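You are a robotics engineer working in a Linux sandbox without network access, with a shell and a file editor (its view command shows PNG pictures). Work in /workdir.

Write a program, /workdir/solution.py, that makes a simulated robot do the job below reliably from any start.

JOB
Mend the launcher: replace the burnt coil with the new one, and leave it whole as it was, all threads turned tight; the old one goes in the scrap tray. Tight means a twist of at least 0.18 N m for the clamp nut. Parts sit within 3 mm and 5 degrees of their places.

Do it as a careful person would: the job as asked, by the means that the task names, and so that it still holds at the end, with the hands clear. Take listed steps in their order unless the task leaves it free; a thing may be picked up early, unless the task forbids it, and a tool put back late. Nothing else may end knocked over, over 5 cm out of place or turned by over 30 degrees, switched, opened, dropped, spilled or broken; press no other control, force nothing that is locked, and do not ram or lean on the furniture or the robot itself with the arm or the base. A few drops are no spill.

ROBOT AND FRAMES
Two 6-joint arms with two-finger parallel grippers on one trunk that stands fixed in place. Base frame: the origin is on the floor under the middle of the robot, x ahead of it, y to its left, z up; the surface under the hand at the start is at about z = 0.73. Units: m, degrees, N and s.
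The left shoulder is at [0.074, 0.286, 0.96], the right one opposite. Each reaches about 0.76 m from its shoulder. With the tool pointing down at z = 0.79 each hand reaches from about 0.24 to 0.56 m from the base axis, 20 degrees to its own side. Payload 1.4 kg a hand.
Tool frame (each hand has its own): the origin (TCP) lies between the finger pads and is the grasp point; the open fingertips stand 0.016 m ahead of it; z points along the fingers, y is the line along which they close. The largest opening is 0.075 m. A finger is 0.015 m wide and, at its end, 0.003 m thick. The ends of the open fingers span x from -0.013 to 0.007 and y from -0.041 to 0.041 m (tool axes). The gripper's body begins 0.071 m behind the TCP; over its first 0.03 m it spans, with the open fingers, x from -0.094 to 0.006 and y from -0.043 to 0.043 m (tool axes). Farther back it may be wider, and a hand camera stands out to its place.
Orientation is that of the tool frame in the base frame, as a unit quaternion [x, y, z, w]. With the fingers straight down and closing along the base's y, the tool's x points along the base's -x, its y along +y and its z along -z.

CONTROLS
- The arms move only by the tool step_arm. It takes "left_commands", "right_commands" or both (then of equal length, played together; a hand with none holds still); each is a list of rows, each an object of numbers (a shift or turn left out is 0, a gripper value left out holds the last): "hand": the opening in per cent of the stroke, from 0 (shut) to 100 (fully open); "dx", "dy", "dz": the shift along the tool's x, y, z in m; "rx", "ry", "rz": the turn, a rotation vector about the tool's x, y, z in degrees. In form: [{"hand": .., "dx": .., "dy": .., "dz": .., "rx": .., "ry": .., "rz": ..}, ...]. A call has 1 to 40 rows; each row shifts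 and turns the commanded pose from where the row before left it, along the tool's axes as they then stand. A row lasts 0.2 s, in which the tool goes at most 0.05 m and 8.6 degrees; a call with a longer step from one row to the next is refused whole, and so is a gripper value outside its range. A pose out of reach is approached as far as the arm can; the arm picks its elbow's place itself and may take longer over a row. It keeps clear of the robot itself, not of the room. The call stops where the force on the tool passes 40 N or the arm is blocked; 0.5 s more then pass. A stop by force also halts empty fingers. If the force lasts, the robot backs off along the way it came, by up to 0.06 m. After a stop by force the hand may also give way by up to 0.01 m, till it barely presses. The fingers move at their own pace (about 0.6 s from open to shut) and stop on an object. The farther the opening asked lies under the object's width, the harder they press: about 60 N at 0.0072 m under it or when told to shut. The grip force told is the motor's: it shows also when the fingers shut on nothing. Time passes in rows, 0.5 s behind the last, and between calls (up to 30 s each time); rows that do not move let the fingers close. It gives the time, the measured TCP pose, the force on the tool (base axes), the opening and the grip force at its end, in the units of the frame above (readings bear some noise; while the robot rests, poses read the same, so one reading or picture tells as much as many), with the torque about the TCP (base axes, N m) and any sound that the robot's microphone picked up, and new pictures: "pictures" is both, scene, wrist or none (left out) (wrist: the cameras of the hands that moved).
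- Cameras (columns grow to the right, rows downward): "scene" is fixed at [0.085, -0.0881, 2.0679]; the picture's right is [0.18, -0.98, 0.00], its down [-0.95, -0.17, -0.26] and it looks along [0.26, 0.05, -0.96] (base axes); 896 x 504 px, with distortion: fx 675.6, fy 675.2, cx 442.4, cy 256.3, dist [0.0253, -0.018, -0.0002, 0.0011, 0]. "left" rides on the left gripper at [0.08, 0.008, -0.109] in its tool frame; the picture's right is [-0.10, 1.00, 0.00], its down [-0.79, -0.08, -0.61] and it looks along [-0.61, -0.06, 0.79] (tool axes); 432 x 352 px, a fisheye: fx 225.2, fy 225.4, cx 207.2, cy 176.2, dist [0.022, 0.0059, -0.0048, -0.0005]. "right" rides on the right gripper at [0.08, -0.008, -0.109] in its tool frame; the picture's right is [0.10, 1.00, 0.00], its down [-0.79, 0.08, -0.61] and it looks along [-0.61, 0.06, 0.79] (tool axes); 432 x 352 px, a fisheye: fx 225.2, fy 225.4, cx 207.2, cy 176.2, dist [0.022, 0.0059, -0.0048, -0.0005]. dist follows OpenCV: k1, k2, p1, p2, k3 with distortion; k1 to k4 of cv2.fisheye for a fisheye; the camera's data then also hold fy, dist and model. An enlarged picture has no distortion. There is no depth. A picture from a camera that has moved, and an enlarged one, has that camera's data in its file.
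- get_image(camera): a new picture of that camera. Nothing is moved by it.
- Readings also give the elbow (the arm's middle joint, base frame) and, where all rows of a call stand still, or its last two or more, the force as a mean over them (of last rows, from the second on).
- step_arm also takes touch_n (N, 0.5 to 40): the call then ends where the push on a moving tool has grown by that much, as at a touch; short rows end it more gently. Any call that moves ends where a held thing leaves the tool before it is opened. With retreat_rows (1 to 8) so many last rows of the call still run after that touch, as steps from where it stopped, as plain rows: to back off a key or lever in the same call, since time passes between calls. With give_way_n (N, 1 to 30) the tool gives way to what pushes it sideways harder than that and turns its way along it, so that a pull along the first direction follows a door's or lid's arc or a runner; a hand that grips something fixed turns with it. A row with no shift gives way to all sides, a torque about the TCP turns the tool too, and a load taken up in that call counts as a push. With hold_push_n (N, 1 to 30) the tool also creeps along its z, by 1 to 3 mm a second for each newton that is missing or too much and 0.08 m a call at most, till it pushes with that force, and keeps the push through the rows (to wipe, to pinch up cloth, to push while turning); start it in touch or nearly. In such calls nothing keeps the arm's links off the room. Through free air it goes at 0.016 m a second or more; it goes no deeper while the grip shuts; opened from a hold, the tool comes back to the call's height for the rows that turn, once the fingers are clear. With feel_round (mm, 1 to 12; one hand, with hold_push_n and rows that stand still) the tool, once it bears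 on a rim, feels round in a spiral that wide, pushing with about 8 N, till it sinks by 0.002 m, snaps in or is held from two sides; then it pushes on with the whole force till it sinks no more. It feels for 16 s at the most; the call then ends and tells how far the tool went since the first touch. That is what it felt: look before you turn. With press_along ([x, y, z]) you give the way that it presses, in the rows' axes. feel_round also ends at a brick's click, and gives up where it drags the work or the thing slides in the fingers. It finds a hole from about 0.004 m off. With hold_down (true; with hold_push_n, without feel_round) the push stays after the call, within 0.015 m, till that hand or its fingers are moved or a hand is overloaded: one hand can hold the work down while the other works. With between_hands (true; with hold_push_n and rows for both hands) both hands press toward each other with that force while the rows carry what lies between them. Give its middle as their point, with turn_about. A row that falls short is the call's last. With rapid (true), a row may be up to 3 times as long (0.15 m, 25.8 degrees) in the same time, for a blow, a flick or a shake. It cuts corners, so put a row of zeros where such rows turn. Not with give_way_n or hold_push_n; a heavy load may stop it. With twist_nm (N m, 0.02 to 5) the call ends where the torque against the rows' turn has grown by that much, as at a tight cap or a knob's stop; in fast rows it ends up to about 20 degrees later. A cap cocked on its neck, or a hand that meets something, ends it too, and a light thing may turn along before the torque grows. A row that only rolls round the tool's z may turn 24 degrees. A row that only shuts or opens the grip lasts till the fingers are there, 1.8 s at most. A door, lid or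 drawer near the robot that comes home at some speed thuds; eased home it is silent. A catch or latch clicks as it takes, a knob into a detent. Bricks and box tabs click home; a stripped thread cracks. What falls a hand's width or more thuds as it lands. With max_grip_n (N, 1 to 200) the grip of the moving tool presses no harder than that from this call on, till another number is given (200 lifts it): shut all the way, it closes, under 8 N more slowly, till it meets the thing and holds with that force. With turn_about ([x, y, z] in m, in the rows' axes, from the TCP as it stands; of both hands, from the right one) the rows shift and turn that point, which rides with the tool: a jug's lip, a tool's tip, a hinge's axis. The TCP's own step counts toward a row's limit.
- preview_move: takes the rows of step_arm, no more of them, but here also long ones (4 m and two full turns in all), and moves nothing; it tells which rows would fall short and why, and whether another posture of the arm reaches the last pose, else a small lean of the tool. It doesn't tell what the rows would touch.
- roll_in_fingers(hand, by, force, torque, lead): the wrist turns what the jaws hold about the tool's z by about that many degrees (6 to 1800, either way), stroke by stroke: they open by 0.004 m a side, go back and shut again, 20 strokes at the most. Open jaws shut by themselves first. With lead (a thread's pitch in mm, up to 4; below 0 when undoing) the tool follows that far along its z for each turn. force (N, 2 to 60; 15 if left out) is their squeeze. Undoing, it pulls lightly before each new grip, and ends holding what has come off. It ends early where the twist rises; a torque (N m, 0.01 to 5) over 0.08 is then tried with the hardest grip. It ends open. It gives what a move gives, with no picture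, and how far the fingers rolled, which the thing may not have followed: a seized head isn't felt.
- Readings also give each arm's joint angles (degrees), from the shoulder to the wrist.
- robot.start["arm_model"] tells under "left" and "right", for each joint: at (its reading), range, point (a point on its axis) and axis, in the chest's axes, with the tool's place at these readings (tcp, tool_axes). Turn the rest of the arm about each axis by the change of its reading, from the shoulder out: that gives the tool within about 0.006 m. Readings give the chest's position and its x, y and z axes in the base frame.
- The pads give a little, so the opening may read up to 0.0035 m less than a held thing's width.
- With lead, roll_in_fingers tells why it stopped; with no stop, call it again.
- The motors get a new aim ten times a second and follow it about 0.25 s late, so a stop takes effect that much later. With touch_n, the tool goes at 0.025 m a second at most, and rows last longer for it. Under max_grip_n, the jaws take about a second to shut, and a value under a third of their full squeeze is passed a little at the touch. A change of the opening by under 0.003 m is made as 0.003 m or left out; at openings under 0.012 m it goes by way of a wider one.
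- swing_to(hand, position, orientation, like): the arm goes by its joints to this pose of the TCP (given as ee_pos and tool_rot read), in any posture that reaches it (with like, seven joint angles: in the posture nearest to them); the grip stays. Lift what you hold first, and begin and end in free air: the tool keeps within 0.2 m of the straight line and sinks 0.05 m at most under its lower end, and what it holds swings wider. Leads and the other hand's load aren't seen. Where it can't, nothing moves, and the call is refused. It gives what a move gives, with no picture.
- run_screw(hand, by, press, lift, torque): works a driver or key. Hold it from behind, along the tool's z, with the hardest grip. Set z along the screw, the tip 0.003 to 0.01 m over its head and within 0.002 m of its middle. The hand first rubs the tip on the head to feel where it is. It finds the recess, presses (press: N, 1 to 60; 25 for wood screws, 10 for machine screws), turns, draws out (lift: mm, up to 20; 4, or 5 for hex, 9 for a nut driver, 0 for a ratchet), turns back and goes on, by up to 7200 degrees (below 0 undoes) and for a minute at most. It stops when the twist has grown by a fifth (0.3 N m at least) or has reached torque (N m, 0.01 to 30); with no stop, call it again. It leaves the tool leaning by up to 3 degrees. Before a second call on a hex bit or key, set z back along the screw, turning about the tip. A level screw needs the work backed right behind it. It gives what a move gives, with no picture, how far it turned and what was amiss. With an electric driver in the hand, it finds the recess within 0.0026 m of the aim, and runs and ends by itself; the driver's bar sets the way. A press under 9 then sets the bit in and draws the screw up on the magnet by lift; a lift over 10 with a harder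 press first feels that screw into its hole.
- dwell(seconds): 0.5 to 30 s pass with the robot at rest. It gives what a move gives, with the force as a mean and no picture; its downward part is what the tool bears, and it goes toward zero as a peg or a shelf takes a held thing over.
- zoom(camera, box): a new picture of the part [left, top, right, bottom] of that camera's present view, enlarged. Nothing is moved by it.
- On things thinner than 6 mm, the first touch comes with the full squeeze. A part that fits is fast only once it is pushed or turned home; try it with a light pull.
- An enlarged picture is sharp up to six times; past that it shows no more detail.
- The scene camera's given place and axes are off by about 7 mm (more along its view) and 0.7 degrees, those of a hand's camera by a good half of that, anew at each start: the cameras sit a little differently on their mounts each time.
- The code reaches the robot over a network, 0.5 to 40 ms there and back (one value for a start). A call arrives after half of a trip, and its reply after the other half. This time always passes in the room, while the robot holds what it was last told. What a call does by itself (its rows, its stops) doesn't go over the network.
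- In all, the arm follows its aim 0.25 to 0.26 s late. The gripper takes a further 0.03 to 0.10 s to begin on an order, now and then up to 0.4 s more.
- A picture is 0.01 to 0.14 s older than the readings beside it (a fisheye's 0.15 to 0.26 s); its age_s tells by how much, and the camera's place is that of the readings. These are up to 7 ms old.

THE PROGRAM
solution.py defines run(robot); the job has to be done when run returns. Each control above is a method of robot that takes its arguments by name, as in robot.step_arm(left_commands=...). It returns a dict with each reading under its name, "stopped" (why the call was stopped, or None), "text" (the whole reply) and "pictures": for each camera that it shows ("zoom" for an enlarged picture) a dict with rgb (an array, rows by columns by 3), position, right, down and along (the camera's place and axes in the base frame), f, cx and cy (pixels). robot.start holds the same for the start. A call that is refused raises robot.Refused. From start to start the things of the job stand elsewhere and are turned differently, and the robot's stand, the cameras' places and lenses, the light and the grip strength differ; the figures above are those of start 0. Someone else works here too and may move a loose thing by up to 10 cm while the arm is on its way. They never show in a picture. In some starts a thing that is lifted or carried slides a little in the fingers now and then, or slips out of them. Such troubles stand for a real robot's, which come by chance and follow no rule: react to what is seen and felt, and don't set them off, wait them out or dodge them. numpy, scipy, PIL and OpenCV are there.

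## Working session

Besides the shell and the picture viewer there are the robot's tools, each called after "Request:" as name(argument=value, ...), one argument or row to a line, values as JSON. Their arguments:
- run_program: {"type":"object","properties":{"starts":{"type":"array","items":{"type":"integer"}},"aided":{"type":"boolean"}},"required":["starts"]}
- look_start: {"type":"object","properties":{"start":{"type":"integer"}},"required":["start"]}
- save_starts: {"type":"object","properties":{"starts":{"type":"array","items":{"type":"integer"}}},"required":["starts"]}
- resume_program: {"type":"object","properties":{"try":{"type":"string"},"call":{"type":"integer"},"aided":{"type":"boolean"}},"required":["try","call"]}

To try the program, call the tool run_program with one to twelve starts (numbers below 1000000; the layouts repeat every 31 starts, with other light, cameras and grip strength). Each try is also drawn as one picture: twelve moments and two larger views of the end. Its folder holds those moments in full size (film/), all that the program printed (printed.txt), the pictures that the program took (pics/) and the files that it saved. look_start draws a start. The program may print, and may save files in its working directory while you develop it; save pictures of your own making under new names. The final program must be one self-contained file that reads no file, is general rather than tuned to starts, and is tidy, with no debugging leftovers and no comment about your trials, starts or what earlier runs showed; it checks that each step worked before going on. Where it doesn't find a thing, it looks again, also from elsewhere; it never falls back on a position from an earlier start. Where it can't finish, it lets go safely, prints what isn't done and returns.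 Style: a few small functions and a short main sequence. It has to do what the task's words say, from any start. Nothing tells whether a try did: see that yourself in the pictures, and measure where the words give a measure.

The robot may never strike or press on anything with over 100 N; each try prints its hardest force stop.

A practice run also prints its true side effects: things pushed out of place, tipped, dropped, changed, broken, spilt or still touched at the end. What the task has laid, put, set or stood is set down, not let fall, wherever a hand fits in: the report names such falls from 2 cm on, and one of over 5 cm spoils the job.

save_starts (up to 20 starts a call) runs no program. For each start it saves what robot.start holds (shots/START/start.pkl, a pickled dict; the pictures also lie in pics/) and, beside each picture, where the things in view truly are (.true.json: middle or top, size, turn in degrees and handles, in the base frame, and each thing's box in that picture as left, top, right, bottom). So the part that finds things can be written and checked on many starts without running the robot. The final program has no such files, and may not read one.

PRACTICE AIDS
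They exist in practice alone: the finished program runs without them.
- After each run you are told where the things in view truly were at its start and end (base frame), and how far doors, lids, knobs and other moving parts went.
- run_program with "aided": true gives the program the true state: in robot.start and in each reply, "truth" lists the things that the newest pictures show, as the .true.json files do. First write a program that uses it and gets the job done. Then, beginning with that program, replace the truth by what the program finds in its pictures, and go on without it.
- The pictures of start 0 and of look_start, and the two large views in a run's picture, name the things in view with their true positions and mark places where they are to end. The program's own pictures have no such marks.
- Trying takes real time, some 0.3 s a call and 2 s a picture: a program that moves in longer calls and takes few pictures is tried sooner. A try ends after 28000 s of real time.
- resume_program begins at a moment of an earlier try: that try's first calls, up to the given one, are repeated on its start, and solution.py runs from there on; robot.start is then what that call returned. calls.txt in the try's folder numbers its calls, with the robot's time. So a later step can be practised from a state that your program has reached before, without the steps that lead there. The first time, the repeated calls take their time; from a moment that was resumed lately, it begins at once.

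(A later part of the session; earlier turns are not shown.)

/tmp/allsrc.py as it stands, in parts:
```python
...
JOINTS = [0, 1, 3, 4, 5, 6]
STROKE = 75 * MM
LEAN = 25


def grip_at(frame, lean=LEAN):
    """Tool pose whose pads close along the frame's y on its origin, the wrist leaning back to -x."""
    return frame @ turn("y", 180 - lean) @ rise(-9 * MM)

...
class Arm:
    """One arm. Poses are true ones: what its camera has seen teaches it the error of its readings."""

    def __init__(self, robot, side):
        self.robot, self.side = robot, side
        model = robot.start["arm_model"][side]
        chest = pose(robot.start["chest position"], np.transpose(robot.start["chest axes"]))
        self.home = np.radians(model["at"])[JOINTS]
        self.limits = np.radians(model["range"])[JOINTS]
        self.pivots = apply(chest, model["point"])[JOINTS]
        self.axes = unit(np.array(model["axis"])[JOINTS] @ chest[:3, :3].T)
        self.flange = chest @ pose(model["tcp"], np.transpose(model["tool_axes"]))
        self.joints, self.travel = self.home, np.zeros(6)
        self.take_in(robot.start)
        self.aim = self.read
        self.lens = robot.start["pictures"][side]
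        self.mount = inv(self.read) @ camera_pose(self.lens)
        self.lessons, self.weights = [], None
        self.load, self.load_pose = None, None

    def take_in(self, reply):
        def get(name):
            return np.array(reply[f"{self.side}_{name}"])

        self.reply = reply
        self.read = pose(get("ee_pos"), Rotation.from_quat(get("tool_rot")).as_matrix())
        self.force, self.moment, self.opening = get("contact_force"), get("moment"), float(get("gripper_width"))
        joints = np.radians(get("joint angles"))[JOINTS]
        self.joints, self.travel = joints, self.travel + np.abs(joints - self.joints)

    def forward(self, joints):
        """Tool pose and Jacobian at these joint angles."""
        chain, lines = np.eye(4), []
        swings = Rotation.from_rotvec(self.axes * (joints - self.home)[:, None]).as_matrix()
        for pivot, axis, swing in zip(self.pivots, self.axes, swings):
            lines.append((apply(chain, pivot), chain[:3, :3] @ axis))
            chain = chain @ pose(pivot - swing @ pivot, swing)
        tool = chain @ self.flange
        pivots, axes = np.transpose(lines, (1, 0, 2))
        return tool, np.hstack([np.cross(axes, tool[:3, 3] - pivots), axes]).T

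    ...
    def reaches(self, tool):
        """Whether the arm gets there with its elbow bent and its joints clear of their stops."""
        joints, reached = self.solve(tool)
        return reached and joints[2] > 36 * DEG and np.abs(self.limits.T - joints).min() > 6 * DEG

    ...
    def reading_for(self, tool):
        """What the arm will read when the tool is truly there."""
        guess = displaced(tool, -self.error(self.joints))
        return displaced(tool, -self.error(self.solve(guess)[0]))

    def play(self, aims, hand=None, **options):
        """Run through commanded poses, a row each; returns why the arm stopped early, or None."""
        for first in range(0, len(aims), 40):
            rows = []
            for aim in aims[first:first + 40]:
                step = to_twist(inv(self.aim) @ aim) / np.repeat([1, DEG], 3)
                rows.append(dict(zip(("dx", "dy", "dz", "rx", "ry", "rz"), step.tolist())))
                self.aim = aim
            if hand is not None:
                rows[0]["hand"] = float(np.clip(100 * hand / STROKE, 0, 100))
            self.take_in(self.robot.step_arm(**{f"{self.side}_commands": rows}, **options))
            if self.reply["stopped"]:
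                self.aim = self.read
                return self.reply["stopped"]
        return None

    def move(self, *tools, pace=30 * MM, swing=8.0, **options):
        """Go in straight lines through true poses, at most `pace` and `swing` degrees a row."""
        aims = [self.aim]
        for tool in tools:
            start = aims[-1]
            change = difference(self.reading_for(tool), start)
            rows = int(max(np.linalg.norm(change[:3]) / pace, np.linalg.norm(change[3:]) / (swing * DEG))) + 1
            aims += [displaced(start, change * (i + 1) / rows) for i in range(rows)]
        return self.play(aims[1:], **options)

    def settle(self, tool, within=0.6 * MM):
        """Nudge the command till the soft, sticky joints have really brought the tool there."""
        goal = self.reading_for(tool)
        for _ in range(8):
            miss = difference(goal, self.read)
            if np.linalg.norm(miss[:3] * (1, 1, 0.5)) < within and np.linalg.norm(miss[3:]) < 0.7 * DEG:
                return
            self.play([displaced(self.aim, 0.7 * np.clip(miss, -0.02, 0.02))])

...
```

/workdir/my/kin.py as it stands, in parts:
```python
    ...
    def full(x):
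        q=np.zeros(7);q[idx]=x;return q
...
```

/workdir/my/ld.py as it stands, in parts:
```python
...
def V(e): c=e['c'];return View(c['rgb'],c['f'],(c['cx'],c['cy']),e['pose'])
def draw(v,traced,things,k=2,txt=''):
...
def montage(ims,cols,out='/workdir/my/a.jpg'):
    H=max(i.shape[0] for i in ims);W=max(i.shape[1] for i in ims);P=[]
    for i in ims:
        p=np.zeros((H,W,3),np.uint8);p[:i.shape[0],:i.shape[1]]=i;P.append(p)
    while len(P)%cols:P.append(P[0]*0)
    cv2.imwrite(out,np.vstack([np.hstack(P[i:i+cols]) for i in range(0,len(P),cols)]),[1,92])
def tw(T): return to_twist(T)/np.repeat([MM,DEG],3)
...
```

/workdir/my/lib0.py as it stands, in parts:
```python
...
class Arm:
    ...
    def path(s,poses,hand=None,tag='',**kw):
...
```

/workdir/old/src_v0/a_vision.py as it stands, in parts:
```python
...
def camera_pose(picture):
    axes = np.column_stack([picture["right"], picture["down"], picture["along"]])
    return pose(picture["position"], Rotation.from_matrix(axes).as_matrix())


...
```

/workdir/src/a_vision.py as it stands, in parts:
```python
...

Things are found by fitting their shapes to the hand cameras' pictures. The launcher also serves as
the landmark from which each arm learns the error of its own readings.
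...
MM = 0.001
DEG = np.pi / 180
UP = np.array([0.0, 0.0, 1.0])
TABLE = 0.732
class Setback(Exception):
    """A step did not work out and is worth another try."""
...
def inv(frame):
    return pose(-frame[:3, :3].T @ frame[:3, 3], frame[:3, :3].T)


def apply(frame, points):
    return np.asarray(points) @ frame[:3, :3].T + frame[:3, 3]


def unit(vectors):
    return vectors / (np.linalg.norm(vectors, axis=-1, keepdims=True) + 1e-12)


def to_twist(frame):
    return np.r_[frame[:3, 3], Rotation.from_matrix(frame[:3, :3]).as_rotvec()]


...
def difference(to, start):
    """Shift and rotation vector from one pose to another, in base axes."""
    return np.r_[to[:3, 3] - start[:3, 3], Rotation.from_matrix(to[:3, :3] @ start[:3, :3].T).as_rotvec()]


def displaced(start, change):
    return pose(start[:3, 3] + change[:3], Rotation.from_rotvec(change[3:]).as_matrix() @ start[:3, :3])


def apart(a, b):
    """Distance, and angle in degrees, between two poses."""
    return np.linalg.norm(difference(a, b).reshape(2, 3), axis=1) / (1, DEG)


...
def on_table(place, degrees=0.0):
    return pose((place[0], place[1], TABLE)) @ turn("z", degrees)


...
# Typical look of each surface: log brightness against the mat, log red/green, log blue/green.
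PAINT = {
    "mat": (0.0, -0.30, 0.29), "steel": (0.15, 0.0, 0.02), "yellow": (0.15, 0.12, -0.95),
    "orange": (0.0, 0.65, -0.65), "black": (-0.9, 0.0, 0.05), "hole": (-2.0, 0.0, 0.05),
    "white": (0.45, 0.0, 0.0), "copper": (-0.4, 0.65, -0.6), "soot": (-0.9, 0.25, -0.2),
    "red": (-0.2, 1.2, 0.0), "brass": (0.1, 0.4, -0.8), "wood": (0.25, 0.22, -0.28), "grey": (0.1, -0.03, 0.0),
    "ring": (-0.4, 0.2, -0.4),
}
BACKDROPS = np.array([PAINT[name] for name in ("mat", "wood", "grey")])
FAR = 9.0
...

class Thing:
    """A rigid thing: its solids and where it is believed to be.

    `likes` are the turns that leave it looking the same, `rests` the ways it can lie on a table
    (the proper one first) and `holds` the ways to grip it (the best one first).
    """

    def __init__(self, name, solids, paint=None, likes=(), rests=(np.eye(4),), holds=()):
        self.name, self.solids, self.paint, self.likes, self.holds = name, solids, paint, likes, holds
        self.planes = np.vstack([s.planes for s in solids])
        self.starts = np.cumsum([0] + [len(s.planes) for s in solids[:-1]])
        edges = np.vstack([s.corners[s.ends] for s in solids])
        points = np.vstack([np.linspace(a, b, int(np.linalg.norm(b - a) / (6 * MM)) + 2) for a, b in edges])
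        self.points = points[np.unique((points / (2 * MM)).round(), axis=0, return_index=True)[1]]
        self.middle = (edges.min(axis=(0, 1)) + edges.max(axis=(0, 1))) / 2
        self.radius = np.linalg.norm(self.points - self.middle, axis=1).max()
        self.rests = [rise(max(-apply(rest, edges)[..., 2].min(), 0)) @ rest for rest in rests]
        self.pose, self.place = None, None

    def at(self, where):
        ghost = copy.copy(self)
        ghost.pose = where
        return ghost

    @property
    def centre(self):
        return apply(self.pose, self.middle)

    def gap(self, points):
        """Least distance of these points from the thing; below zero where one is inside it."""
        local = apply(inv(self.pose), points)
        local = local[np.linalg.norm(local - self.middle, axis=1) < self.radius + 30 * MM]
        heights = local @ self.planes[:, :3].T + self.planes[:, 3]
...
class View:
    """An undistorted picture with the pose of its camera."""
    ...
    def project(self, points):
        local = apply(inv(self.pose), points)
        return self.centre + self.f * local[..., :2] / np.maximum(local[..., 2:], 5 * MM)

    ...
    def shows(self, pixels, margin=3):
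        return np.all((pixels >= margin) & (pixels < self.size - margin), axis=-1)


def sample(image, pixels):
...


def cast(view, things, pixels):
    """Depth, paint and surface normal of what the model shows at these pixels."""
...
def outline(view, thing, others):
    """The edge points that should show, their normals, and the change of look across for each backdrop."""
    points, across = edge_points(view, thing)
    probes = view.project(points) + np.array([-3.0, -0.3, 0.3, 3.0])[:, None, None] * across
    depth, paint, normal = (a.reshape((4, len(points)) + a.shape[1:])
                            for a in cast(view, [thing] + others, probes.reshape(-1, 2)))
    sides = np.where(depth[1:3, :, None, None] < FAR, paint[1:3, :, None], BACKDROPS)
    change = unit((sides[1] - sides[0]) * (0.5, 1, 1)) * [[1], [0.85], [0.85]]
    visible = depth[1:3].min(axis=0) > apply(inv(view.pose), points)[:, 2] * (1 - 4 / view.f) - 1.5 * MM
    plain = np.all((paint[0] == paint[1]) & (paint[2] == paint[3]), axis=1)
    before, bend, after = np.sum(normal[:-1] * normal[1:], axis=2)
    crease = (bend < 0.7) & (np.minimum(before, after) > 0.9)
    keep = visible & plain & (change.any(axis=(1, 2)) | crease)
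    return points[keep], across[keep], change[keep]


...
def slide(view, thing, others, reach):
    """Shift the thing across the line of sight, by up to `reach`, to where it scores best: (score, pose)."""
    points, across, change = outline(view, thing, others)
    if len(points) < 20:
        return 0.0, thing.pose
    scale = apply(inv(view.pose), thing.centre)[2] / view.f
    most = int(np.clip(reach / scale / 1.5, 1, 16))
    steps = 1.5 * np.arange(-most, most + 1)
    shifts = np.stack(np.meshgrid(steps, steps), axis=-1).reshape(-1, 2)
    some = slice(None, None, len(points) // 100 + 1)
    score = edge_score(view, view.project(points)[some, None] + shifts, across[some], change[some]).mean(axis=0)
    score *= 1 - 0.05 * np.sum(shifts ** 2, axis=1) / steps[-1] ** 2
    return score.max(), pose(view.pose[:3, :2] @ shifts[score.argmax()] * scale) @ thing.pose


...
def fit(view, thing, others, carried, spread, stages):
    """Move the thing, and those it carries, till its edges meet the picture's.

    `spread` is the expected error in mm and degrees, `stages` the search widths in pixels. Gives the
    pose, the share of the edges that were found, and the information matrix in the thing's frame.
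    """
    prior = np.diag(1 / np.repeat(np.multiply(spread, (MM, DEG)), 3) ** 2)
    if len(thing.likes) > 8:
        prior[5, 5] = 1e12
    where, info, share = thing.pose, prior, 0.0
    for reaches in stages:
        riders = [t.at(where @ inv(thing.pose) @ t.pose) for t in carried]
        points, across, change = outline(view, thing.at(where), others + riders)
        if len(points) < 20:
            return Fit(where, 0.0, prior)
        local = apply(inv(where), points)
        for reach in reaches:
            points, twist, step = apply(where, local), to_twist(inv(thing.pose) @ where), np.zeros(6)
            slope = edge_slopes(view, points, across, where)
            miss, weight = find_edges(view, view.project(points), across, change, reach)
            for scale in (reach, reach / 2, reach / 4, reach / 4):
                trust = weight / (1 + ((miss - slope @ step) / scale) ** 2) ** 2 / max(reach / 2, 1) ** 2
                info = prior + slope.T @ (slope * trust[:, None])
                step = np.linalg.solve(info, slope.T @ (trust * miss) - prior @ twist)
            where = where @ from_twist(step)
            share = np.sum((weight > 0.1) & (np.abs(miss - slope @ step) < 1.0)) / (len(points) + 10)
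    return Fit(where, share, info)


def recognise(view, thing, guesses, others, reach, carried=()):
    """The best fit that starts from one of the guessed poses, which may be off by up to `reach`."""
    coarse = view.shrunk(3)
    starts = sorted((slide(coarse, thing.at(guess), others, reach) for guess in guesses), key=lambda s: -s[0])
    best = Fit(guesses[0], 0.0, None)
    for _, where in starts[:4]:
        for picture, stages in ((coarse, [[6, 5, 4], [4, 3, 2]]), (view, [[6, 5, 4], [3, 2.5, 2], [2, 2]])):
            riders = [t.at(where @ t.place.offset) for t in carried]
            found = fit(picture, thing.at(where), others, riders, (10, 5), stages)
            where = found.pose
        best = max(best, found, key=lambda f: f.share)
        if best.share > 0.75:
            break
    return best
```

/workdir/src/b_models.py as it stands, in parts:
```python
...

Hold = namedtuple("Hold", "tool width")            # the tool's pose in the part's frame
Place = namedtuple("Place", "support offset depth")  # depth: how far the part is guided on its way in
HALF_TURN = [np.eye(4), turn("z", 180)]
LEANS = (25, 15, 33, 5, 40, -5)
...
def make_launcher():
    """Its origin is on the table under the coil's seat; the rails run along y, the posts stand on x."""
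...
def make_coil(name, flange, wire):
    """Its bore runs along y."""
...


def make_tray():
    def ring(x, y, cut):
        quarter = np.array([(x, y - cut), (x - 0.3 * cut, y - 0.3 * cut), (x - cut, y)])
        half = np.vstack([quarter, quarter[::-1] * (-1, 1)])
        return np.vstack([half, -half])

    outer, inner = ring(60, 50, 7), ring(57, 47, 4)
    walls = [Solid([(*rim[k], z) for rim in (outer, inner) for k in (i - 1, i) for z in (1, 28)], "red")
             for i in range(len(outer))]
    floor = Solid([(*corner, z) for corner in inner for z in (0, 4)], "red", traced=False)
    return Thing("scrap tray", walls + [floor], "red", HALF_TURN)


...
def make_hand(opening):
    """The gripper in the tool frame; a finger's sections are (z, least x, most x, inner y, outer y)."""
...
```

View /workdir/my/a.jpg

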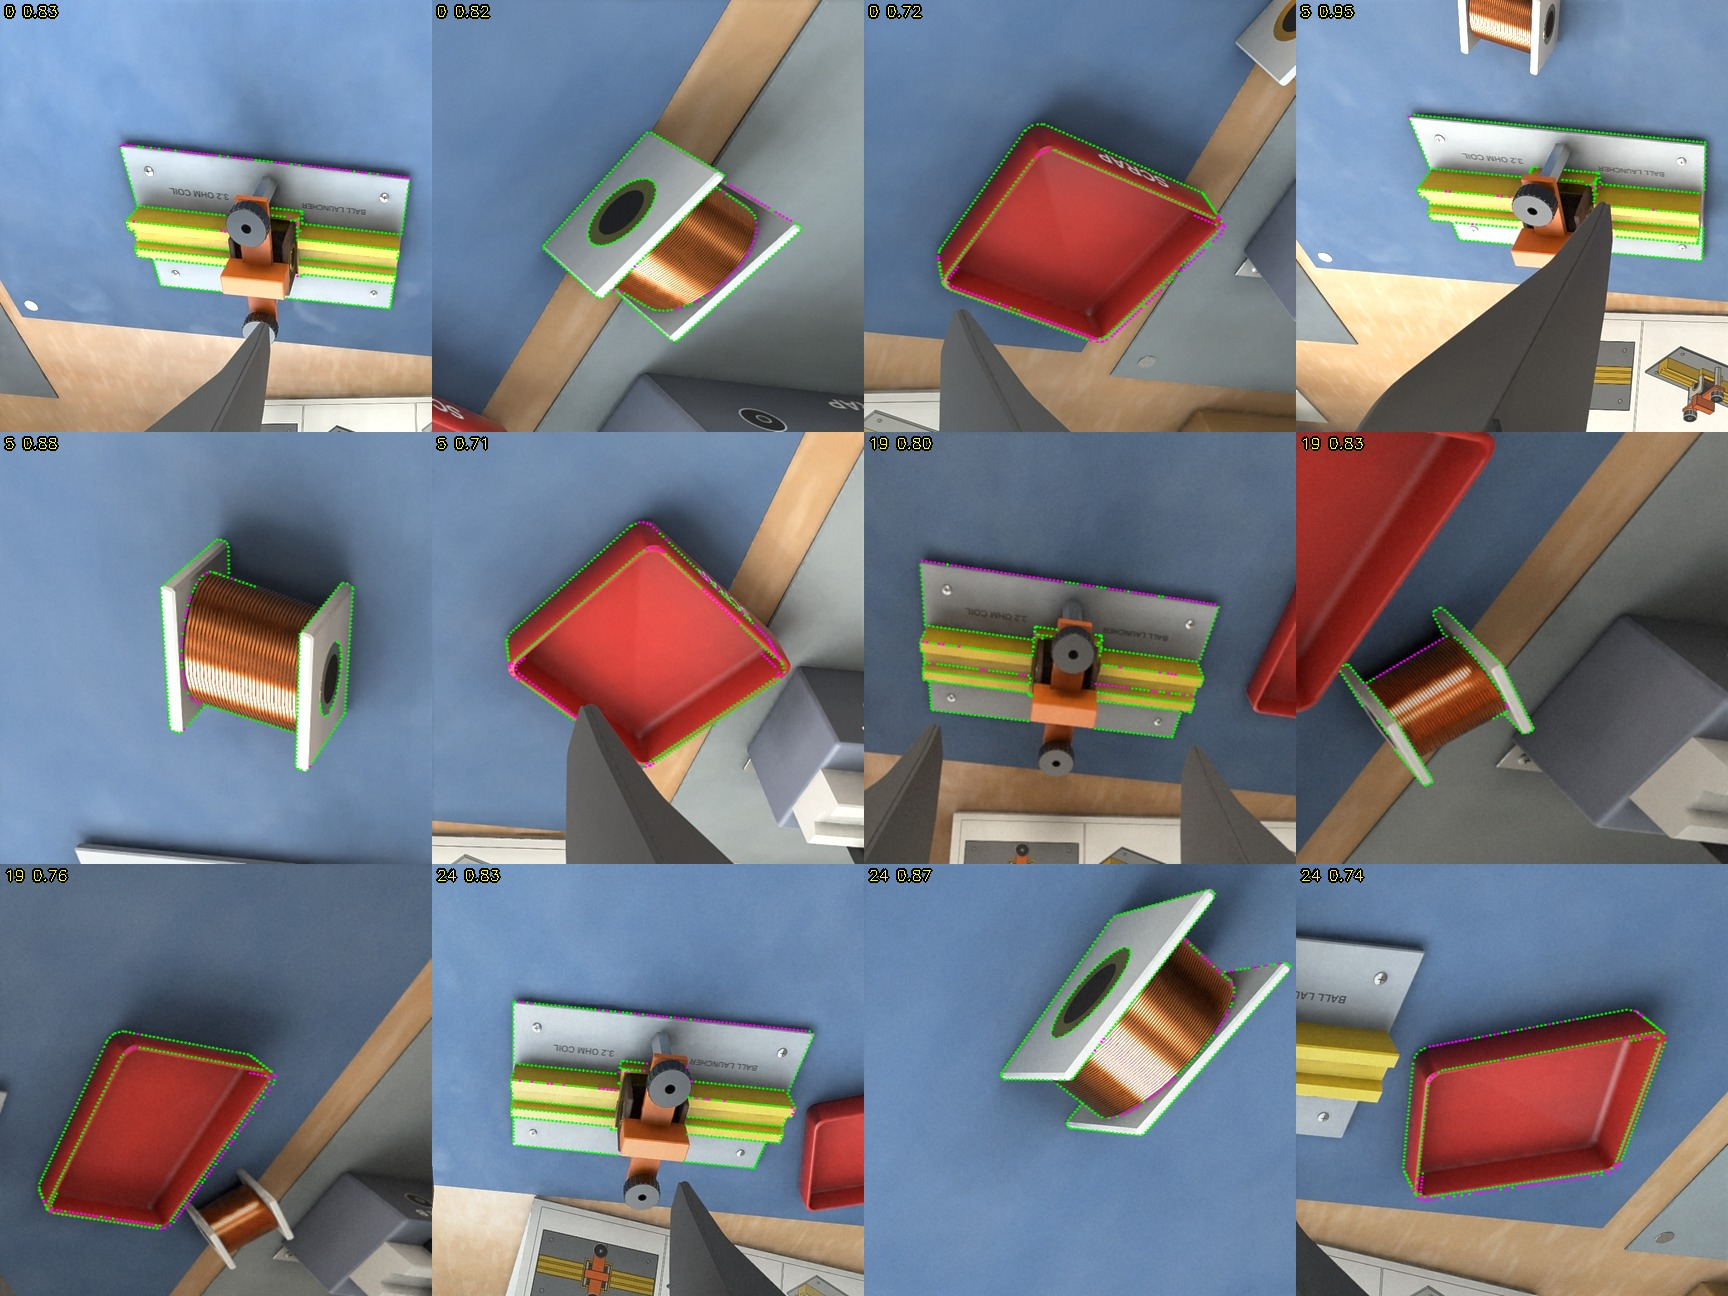

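```bash
cd /workdir && python3 - <<'E'
s=open('src/a_vision.py').read()
a=s.index('PAINT = {');b=s.index('BACKDROPS =')
s=s[:a]+'''PAINT = {
    "mat": (0.0, -0.2, 0.22), "wood": (0.3, 0.2, -0.27), "grey": (0.1, -0.04, 0.0),
    "steel": (0.25, -0.02, 0.02), "yellow": (0.05, 0.15, -0.76), "orange": (-0.15, 0.54, -0.46),
    "black": (-0.8, 0.0, 0.02), "hole": (-2.0, 0.0, 0.02), "brass": (0.1, 0.35, -0.7),
    "white": (0.4, 0.0, 0.0), "copper": (-0.4, 0.51, -0.47), "ring": (-0.6, 0.1, -0.25),
    "soot": (-1.0, 0.22, -0.16), "char": (-1.5, 0.08, -0.05), "red": (-0.3, 1.0, -0.06),
}
'''+s[b:]
s=s.replace('''class Thing:
    """A rigid thing: its solids and where it is believed to be.
''','''class Place(namedtuple("Place", "support offset depth", defaults=[0.0])):
    """A pose on a support (a thing, an arm, or None for the room); a part is guided for `depth` on its way in."""

    @property
    def pose(self):
        return self.support.pose @ self.offset if self.support else self.offset


class Thing:
    """A rigid thing: its solids and the place where it is believed to be.
''')
s=s.replace('''rests=(np.eye(4),), holds=()):
        self.name, self.solids, self.paint, self.likes, self.holds = name, solids, paint, likes, holds
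''','''rests=(np.eye(4),), holds=(), creased=True):
        self.name, self.solids, self.paint, self.creased = name, solids, paint, creased
        self.likes, self.holds, self.round, self.place = likes, holds, len(likes) > 8, None
''')
s=s.replace('''        self.pose, self.place = None, None

    def at(self, where):
        ghost = copy.copy(self)
        ghost.pose = where
        return ghost
''','''
    def at(self, where):
        ghost = copy.copy(self)
        ghost.place = Place(None, where)
        return ghost

    def is_on(self, support):
        return self.place is not None and self.place.support is support

    @property
    def pose(self):
        return self.place.pose
''')
s=s.replace("crease = (bend < 0.7) & (np.minimum(before, after) > 0.9)","crease = (bend < 0.7) & (np.minimum(before, after) > 0.9) & thing.creased")
s=s.replace("scale = apply(inv(view.pose), thing.centre)[2] / view.f","scale = apply(inv(view.pose), points)[:, 2].mean() / view.f")
s=s.replace("    if len(thing.likes) > 8:\n","    if thing.round:\n")
s=s.replace("riders = [t.at(where @ inv(thing.pose) @ t.pose) for t in carried]","riders = [t.at(where @ t.place.offset) for t in carried]")
s=s.replace("reach, carried=()):","reach, carried=(), spread=(10, 5)):")
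s=s.replace('''            riders = [t.at(where @ t.place.offset) for t in carried]
            found = fit(picture, thing.at(where), others, riders, (10, 5), stages)''','''            found = fit(picture, thing.at(where), others, carried, spread, stages)''')
s+='''

# ---------------------------------------------------------------- the table seen from above

CELL = 3 * MM
GRID = np.stack(np.meshgrid(np.arange(0.15, 0.78, CELL), np.arange(-0.6, 0.55, CELL), indexing="ij"), axis=-1)


def blueness(look):
    return look[..., 2] - look[..., 1]


def from_above(view, height, screens):
    """The look of each cell of the table at that height, and which cells show past the screening things."""
    points = np.dstack([GRID, np.full(GRID.shape[:2], TABLE + height)])
    pixels = view.project(points)
    probes = np.stack(np.meshgrid(*(np.arange(0, n + 4, 4) for n in view.size)), axis=-1)
    screened = (cast(view, screens, probes.reshape(-1, 2))[0] < FAR).reshape(probes.shape[:2])
    screened = sample(cv2.dilate(screened.astype(np.float32), np.ones((3, 3))), pixels / 4)[..., 0] > 0.5
    brightness = np.median(view.look[blueness(view.look) >= min(0.3, blueness(view.look).max()), 0])
    seen = view.shows(pixels) & ~screened & (apply(inv(view.pose), points)[..., 2] > 20 * MM)
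    return sample(view.look, pixels) - (brightness, 0, 0), seen


def likely_spots(view, thing, screens):
    """Spots on the table that look more like the thing's paint than their surroundings do, best first."""
    look, seen = from_above(view, apply(thing.rests[0], thing.middle)[2], screens)
    unlike = np.minimum(np.linalg.norm((look - PAINT[thing.paint]) * (0.3, 1, 1), axis=-1), 0.5)
    inner, outer = (cv2.GaussianBlur(np.dstack([unlike * seen, seen]), (0, 0), k * thing.radius / CELL)
                    for k in (0.4, 1.2))
    merit = outer[..., 0] / (outer[..., 1] + 1e-3) * inner[..., 1] - inner[..., 0]
    for _ in range(4):
        if merit.max() < 0.02:
            return
        spot = GRID.reshape(-1, 2)[merit.argmax()]
        merit[np.linalg.norm(GRID - spot, axis=-1) < thing.radius + 15 * MM] = 0
        yield spot
'''
open('src/a_vision.py','w').write(s)
s=open('src/b_models.py').read()
s=s.replace('''Hold = namedtuple("Hold", "tool width")            # the tool's pose in the part's frame
Place = namedtuple("Place", "support offset depth")  # depth: how far the part is guided on its way in
''','''Hold = namedtuple("Hold", "tool width")  # the tool's pose in the part's frame, and the width gripped
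''')
s=s.replace('"red", HALF_TURN)','"red", HALF_TURN, creased=False)')
open('src/b_models.py','w').write(s)
E
cat > src/c_arm.py <<'E'


# ---------------------------------------------------------------- the arms

JOINTS = [0, 1, 3, 4, 5, 6]
STROKE = 75 * MM


class Arm:
    """One arm. Poses are true ones: what its camera has seen teaches it the error of its readings."""

    def __init__(self, robot, side):
        self.robot, self.side = robot, side
        model = robot.start["arm_model"][side]
        chest = pose(robot.start["chest position"], np.transpose(robot.start["chest axes"]))
        self.home = np.radians(model["at"])[JOINTS]
        self.limits = np.radians(model["range"])[JOINTS]
        self.pivots = apply(chest, model["point"])[JOINTS]
        self.axes = unit(np.array(model["axis"])[JOINTS] @ chest[:3, :3].T)
        self.flange = chest @ pose(model["tcp"], np.transpose(model["tool_axes"]))
        self.joints, self.travel = self.home, 0.0
        self.lessons, self.weights, self.sightings = [], [], 0
        self.take_in(robot.start)
        self.aim, self.at_rest, self.calibrated = self.read, True, False
        self.lens = robot.start["pictures"][side]
        axes = Rotation.from_matrix(np.transpose([self.lens[key] for key in ("right", "down", "along")]))
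        self.mount = inv(self.read) @ pose(self.lens["position"], axes.as_matrix())

    def take_in(self, reply):
        place, rotation, self.force, self.moment, self.opening, angles = (
            np.array(reply[f"{self.side}_{key}"])
            for key in ("ee_pos", "tool_rot", "contact_force", "moment", "gripper_width", "joint angles"))
        joints = np.radians(angles)[JOINTS]
        self.joints, self.travel = joints, self.travel + np.abs(joints - self.joints).sum()
        self.read = pose(place, Rotation.from_quat(rotation).as_matrix())
        self.pose = displaced(self.read, self.error(joints))

    # Kinematics

    def forward(self, joints):
        """Tool pose and Jacobian at these joint angles."""
        chain, lines = np.eye(4), []
        swings = Rotation.from_rotvec(self.axes * (joints - self.home)[:, None]).as_matrix()
        for pivot, axis, swing in zip(self.pivots, self.axes, swings):
            lines.append((apply(chain, pivot), chain[:3, :3] @ axis))
            chain = chain @ pose(pivot - swing @ pivot, swing)
        tool = chain @ self.flange
        pivots, axes = np.transpose(lines, (1, 0, 2))
        return tool, np.hstack([np.cross(axes, tool[:3, 3] - pivots), axes]).T

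    def solve(self, tool):
        """Joint angles for a true tool pose, and whether they reach it."""
        goal, joints = displaced(tool, difference(self.read, self.pose)), np.radians([0, 40, 90, 30, 90, 0])
        for _ in range(15):
            now, jacobian = self.forward(joints)
            miss = difference(goal, now)
            if np.abs(miss).max() < 0.5 * MM:
                return joints, True
            step = np.linalg.solve(jacobian.T @ jacobian + 1e-4 * np.eye(6), jacobian.T @ miss)
            joints = np.clip(joints + step / max(1, np.abs(step).max() / 0.6), *self.limits.T)
        return joints, False

    def reaches(self, tool, margin=1.0):
        """Whether the arm gets there with its elbow bent and its joints clear of their stops."""
        joints, reached = self.solve(tool)
        bent = joints[2] > (20 + 16 * margin) * DEG
        return reached and bent and np.abs(self.limits.T - joints).min() > (1 + 5 * margin) * DEG

    def bearing(self, place):
        x, y = place[:2] - self.pivots[0, :2]
        return np.degrees(np.arctan2(y, x))

    # The error of the readings, as a Gaussian process over postures

    def state(self, joints):
        """How errors of the joints, the base and the camera's mount show at the tool in this posture."""
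        tool, jacobian = self.forward(joints)
        yaw = np.r_[np.cross(UP, tool[:3, 3] - GRID.mean(axis=(0, 1)) @ np.eye(2, 3)), UP]
        level = np.column_stack([np.eye(6)[0] * MM, np.eye(6)[1] * MM, yaw * 0.15 * DEG])
        fixed = np.column_stack([12 * level, np.eye(6)[2] * 8 * MM,
                                 np.kron(np.diag([1.5 * MM, 0.5 * DEG]), tool[:3, :3])])
        return State(joints, self.travel + np.abs(joints - self.joints).sum(), self.sightings,
                     jacobian * DEG, fixed, 0.25 * level)

    @staticmethod
    def covariance(a, b):
        """Covariance of the errors in two states: fixed offsets, sag, play and the landmark's creep."""
        alike = np.exp(-0.5 * np.sum(((a.joints - b.joints) / SAG_SPAN) ** 2))
        recent = np.exp(-abs(a.travel - b.travel) / (40 * DEG))
        variance = JOINT_OFFSET ** 2 + JOINT_SAG ** 2 * alike + JOINT_PLAY ** 2 * recent
        return ((a.jacobian * variance) @ b.jacobian.T + a.fixed @ b.fixed.T
                + min(a.sightings, b.sightings) * a.creep @ b.creep.T)

    def learn(self, tool, noise):
        """Take in the true tool pose that the camera has just measured, with its covariance."""
        self.sightings += 1
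        noise = noise + np.diag(np.repeat([0.1 * MM, 0.07 * DEG], 3) ** 2)
        self.lessons.append((self.state(self.joints), difference(tool, self.read), noise))
        if len(self.lessons) > 50:
            postures = np.array([lesson[0].joints for lesson in self.lessons])
            gaps = np.abs(postures[:, None] - postures).sum(axis=2) + 99 * np.tri(len(postures))
            del self.lessons[gaps.min(axis=1).argmin()]
        states, errors, noises = zip(*self.lessons)
        joint = np.block([[self.covariance(a, b) for b in states] for a in states]) + block_diag(*noises)
        self.weights = np.linalg.solve(joint, np.concatenate(errors)).reshape(-1, 6)
        self.pose = displaced(self.read, self.error(self.joints))

    def error(self, joints):
        state = self.state(joints)
        return sum((self.covariance(state, lesson[0]) @ w for lesson, w in zip(self.lessons, self.weights)),
                   np.zeros(6))

    def reading_for(self, tool):
        """What the arm will read when the tool is truly there."""
        return displaced(tool, -self.error(self.solve(tool)[0]))

    # Motion

    def play(self, aims, opening=None, **options):
        """Set the fingers, then run through commanded poses, a row each. Tells whether the twist stopped it."""
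        aims = aims if opening is None else [self.aim] + aims
        self.at_rest = False
        for first in range(0, len(aims), 40):
            rows = []
            for aim in aims[first:first + 40]:
                step = to_twist(inv(self.aim) @ aim) / np.repeat([1, DEG], 3)
                rows.append(dict(zip(("dx", "dy", "dz", "rx", "ry", "rz"), step.round(8).tolist())))
                self.aim = aim
            if opening is not None:
                rows[0]["hand"] = float(np.clip(100 * opening / STROKE, 0, 100))
            reply = self.robot.step_arm(**{f"{self.side}_commands": rows}, **options)
            self.take_in(reply)
            if reply["stopped"]:
                self.aim = self.read
                if "twist_nm" in options:
                    return True
                raise Setback(f"the {self.side} arm was stopped: {reply['stopped']}")
        return False

    def move(self, *tools, pace=30 * MM, swing=8.0, **options):
        """Go in straight lines through true poses, at most `pace` and `swing` degrees a row."""
        aims = [self.aim]
        for tool in tools:
            start, end = aims[-1], self.reading_for(tool)
            rows = int(max(apart(end, start) / (pace, swing))) + 1
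            aims += [displaced(start, difference(end, start) * (i + 1) / rows) for i in range(rows)]
        return self.play(aims[1:], **options)

    def settle(self, tool, within=0.7 * MM):
        """Nudge the command till the soft, sticky joints have really brought the tool there."""
        goal = self.reading_for(tool)
        for _ in range(10):
            miss = difference(goal, self.read)
            if np.linalg.norm(miss[:3] * (1, 1, 0.6)) < within and np.linalg.norm(miss[3:]) < 0.7 * DEG:
                return
            self.play([displaced(self.aim, 0.75 * miss / max(1, *apart(goal, self.read) / (15 * MM, 6)))])

    def creep(self, distance, newtons, steer=0.0):
        """Go straight up or down in small steps, holding the line for `steer`. Tells whether a force ended it."""
        start, free, way = self.read, self.force[2], np.sign(distance)
        for _ in range(int(abs(distance) / (2 * MM)) + 6):
            step = 0.6 * difference(start, self.read) * (abs(self.read[2, 3] - start[2, 3]) < steer)
            step[2] = way * 2 * MM
            self.play([displaced(self.aim, step)])
            if way * (free - self.force[2]) > newtons:
                break
            if way * (self.read[2, 3] - start[2, 3]) > abs(distance):
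                return False
        return True

    def grip(self, newtons):
        self.play([], opening=0, max_grip_n=newtons)

    # Pictures

    def hand(self, opening=None):
        return make_hand(round(float(self.opening if opening is None else opening) / MM)).at(self.pose)

    def zoom(self, corners):
        if not self.at_rest:
            self.take_in(self.robot.dwell(seconds=0.5))
            self.at_rest = True
        picture = self.robot.zoom(camera=self.side, box=[int(c) for c in corners])["pictures"]["zoom"]
        return View(picture["rgb"], picture["f"], (picture["cx"], picture["cy"]), self.pose @ self.mount)

    def overview(self):
        return self.zoom(np.tile(self.lens["rgb"].shape[1::-1], 2) * (0.08, 0.03, 0.9, 0.6))

    def view(self, place, radius):
        """An enlarged picture of a ball of that radius, or None if the camera does not face it."""
        x, y, z = apply(inv(self.pose @ self.mount), place)
        lens, off_axis, size = self.lens, np.hypot(x, y) + 1e-9, np.array(self.lens["rgb"].shape[1::-1])
        middle = np.array([x, y]) * lens["f"] * np.arctan2(off_axis, z) / off_axis + (lens["cx"], lens["cy"])
        if np.any(np.abs(middle - size / 2) > size / 2 - 10) or off_axis > 1.6 * z:
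            return None
        half = np.clip(lens["f"] * np.arctan(radius / np.hypot(off_axis, z)), 30, 150)
        return self.zoom(np.r_[np.maximum(middle - half, 0), np.minimum(middle + half, size)])
E
python3 - <<'E'
s=open('/workdir/src/c_arm.py').read()
s=s.replace('''STROKE = 75 * MM
''','''STROKE = 75 * MM
JOINT_OFFSET = np.array([1, 2, 2, 2, 1, 1])  # how far each joint's reading may be off, in degrees
JOINT_SAG = np.array([0.2, 0.6, 0.6, 0.6, 0.5, 0.4])
JOINT_PLAY = np.array([0.1, 0.05, 0.05, 0.1, 0.1, 0.15])
SAG_SPAN = np.radians([120, 60, 80, 80, 80, 150])
State = namedtuple("State", "joints travel sightings jacobian fixed creep")
''')
open('/workdir/src/c_arm.py','w').write(s)
E
cat > /tmp/t.py <<'E'
import sys;sys.path.insert(0,'/workdir/my')
from ld import *
Ln=make_launcher();C=make_coil('c','white','copper');Tr=make_tray()
for s in (0,2,4,5,10,12,15,19,24,27,29,30):
    G=pickle.load(open(f'runs/010_start{s}/log.pkl','rb'));T=[e for e in G if e['kind']=='truth'][0]['T'];o=[]
    e=[e for e in G if e.get('tag')=='survey'][0];v=V(e);hand=make_hand(75).at(e['read']);t0=time.time()
    for th,n in((Ln,'launcher base'),(C,'new coil'),(Tr,'scrap tray')):
        o.append([int(1e3*np.linalg.norm(p-T[n]['centre'][:2])) for p in likely_spots(v,th,[hand])])
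    e=[e for e in G if e.get('tag')=='scrap tray'][0];t=T['scrap tray']
    f=recognise(V(e),Tr,[on_table(t['centre'],y) for y in range(-90,90,15)],[hand],.035)
    F=[]
    for e in [e for e in G if e.get('tag')=='fing'][:2]:
        g=recognise(V(e),hand,[e['read']],[],.012,spread=(5,.4));F.append(np.r_[g.share,tw(inv(e['read'])@g.pose)[:3]])
    print(s,o,round(time.time()-t0,2),round(f.share,2),tw(inv(on_table(t['centre'],t['yaw']))@f.pose).round(),*F)
E
python3 /tmp/t.py
```

```text
0 [[57, 317, 510], [33, 354, 287, 473], [9]] 0.48 0.85 [ -11.   -3.    0.   -0.   -1. -180.] [ 0.81 -0.32  2.63 -1.72] [ 0.8  -0.33  2.63 -1.73]
2 [[80, 228], [21, 171, 429, 541], [27]] 0.54 0.89 [-18.  15.   3.   2.   1.   1.] [0.87 2.74 3.16 4.05] [0.93 2.76 3.14 3.92]
4 [[363, 69], [307, 24, 189, 254], [24]] 0.41 0.84 [ 23.   3. -12.  -9.   2. 180.] [ 0.79 -0.42  4.15  0.79] [ 0.82 -0.44  4.13  0.75]
5 [[236, 652, 74], [12, 785, 594, 663], [14, 86]] 0.51 0.83 [  -5.  -11.   -3.    1.   -3. -179.] [ 0.75 -0.42 -0.21 -1.04] [ 0.83 -0.4  -0.23 -1.  ]
10 [[76, 71, 224, 564], [441, 32, 243, 478], [39, 128]] 0.51 0.84 [-26.   3.  13.   2.   2.   3.] [ 0.76 -3.19  2.61 -1.84] [ 0.82 -3.21  2.58 -1.9 ]
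12 [[76], [14, 292, 505, 672], [32, 122]] 0.62 0.77 [ -29.    6.    7.   -1.    2. -176.] [ 0.34  8.17  1.85 11.5 ] [ 0.92  0.29  1.92 -0.41]
15 [[41, 225], [576, 499, 394, 469], [9, 82]] 0.57 0.86 [-5.  3.  1.  2. -2. -5.] [ 0.84 -1.23  3.55 -5.23] [ 0.79 -1.25  3.52 -5.3 ]
19 [[56, 467, 298, 91], [458, 24, 366, 327], [17]] 0.49 0.9 [-18.   9.  -6.   2.  -4. 176.] [ 0.78  2.05 -3.59 -0.07] [ 0.82  2.06 -3.65 -0.01]
24 [[71, 200, 562, 77], [463, 273, 33, 321], [27, 118]] 0.59 0.83 [  20.   -5.    9.    4.   -0. -179.] [ 0.81 -0.6  -3.4   0.53] [ 0.8  -0.6  -3.4   0.54]
27 [[267, 52, 573, 95], [585, 389, 31, 434], [30, 122]] 0.53 0.83 [ 12. -14.   7.  -3.   1. 180.] [ 0.91  1.87 -1.94  1.32] [ 0.89  1.89 -1.94  1.34]
29 [[63, 628, 317, 84], [52, 219, 400, 291], [24]] 0.51 0.96 [-18.  25.  -0.   5.   0.  -3.] [ 0.82  5.12  2.19 -3.35] [ 0.93  5.09  2.19 -3.31]
30 [[50, 481], [145, 5, 550, 411], [2]] 0.43 0.92 [-1. -4.  1. -1.  2. -0.] [ 0.83  0.7  -3.81 -1.7 ] [ 0.83  0.66 -3.88 -1.67]
```

```bash
cd /workdir && sed -i 's/\* (0.3, 1, 1), axis=-1), 0.5)/* (0.3, 1, 1), axis=-1), 0.35)/; s/for k in (0.4, 1.2))/for k in (0.6, 1.6))/; s/if merit.max() < 0.02:/if merit.max() < 0.008:/; s/for _, where in starts\[:4\]:/for _, where in starts[:3] + [(0, guesses[0])]:/' src/a_vision.py && python3 /tmp/t.py | cut -c1-170
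```

```text
0 [[320, 29], [33, 355, 298, 462], [9, 100, 83, 91]] 0.56 0.85 [ -11.   -3.    0.   -0.   -1. -180.] [ 0.81 -0.32  2.63 -1.72] [ 0.8  -0.33  2.63 -1.73]
2 [[], [21, 439, 177, 556], [27, 66, 119, 91]] 0.52 0.89 [-18.  15.   3.   2.   1.   1.] [0.87 2.74 3.16 4.05] [0.93 2.76 3.14 3.92]
4 [[33], [307, 187, 256, 24], [26, 114]] 0.58 0.84 [ 23.   3. -12.  -9.   2. 180.] [ 0.79 -0.42  4.15  0.79] [ 0.82 -0.44  4.13  0.75]
5 [[231], [805, 12, 751, 786], [14, 88, 92, 102]] 0.64 0.83 [  -5.  -11.   -3.    1.   -3. -179.] [ 0.75 -0.42 -0.21 -1.04] [ 0.83 -0.4  -0.23 -1.  ]
10 [[49], [441, 35, 489, 562], [39, 130, 55, 90]] 0.59 0.84 [-26.   3.  13.   2.   2.   3.] [ 0.76 -3.19  2.61 -1.84] [ 0.82 -3.21  2.58 -1.9 ]
12 [[], [14, 288, 509], [34, 125, 58]] 0.71 0.77 [ -29.    6.    7.   -1.    2. -176.] [ 0.71  0.23  1.87 -0.29] [ 0.92  0.29  1.92 -0.41]
15 [[267], [574, 504, 477, 405], [6, 86, 97]] 0.71 0.86 [-5.  3.  1.  2. -2. -5.] [ 0.84 -1.23  3.55 -5.23] [ 0.79 -1.25  3.52 -5.3 ]
19 [[317, 32, 341], [464, 225, 360, 25], [17, 108, 97, 91]] 0.6 0.9 [-18.   9.  -6.   2.  -4. 176.] [ 0.78  2.05 -3.59 -0.07] [ 0.82  2.06 -3.65 -0.01]
24 [[50], [463, 278, 33, 326], [30, 121, 70, 111]] 0.57 0.83 [  20.   -5.    9.    4.   -0. -179.] [ 0.81 -0.6  -3.4   0.53] [ 0.8  -0.6  -3.4   0.54]
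27 [[267, 25], [585, 387, 34, 442], [30, 69, 122, 100]] 0.6 0.83 [ 12. -14.   7.  -3.   1. 180.] [ 0.91  1.87 -1.94  1.32] [ 0.89  1.89 -1.94  1.34]
29 [[29, 317], [55, 413, 218, 453], [24, 76, 115]] 0.65 0.96 [-18.  25.  -0.   5.   0.  -3.] [ 0.82  5.12  2.19 -3.35] [ 0.93  5.09  2.19 -3.31]
30 [[], [150, 2, 561, 414], [5, 96, 94, 87]] 0.65 0.92 [-1. -4.  1. -1.  2. -0.] [ 0.83  0.7  -3.81 -1.7 ] [ 0.83  0.66 -3.88 -1.67]
```

```bash
cd /workdir && cat > /tmp/t2.py <<'E'
import sys;sys.path.insert(0,'/workdir/my')
from ld import *
ims=[]
for s in (2,4,5,19):
    G=pickle.load(open(f'runs/010_start{s}/log.pkl','rb'))
    e=[e for e in G if e.get('tag')=='survey'][0];v=V(e)
    lk=v.look;sat=np.hypot(lk[...,1],lk[...,2]);hue=np.degrees(np.arctan2(lk[...,2],lk[...,1]))
    h=cv2.applyColorMap(np.clip(-hue*2.55,0,255).astype(np.uint8),cv2.COLORMAP_JET)*(sat>.25)[...,None]*(hue<10)[...,None]
    ims+=[draw(v,[],[],1),h.astype(np.uint8),cv2.applyColorMap(np.clip(sat*255,0,255).astype(np.uint8),cv2.COLORMAP_JET),cv2.applyColorMap(np.clip(lk[...,1]*400,0,255).astype(np.uint8),cv2.COLORMAP_JET)]
montage([i[100:] for i in ims],4)
E
python3 /tmp/t2.py
```

```text
(no output)
```

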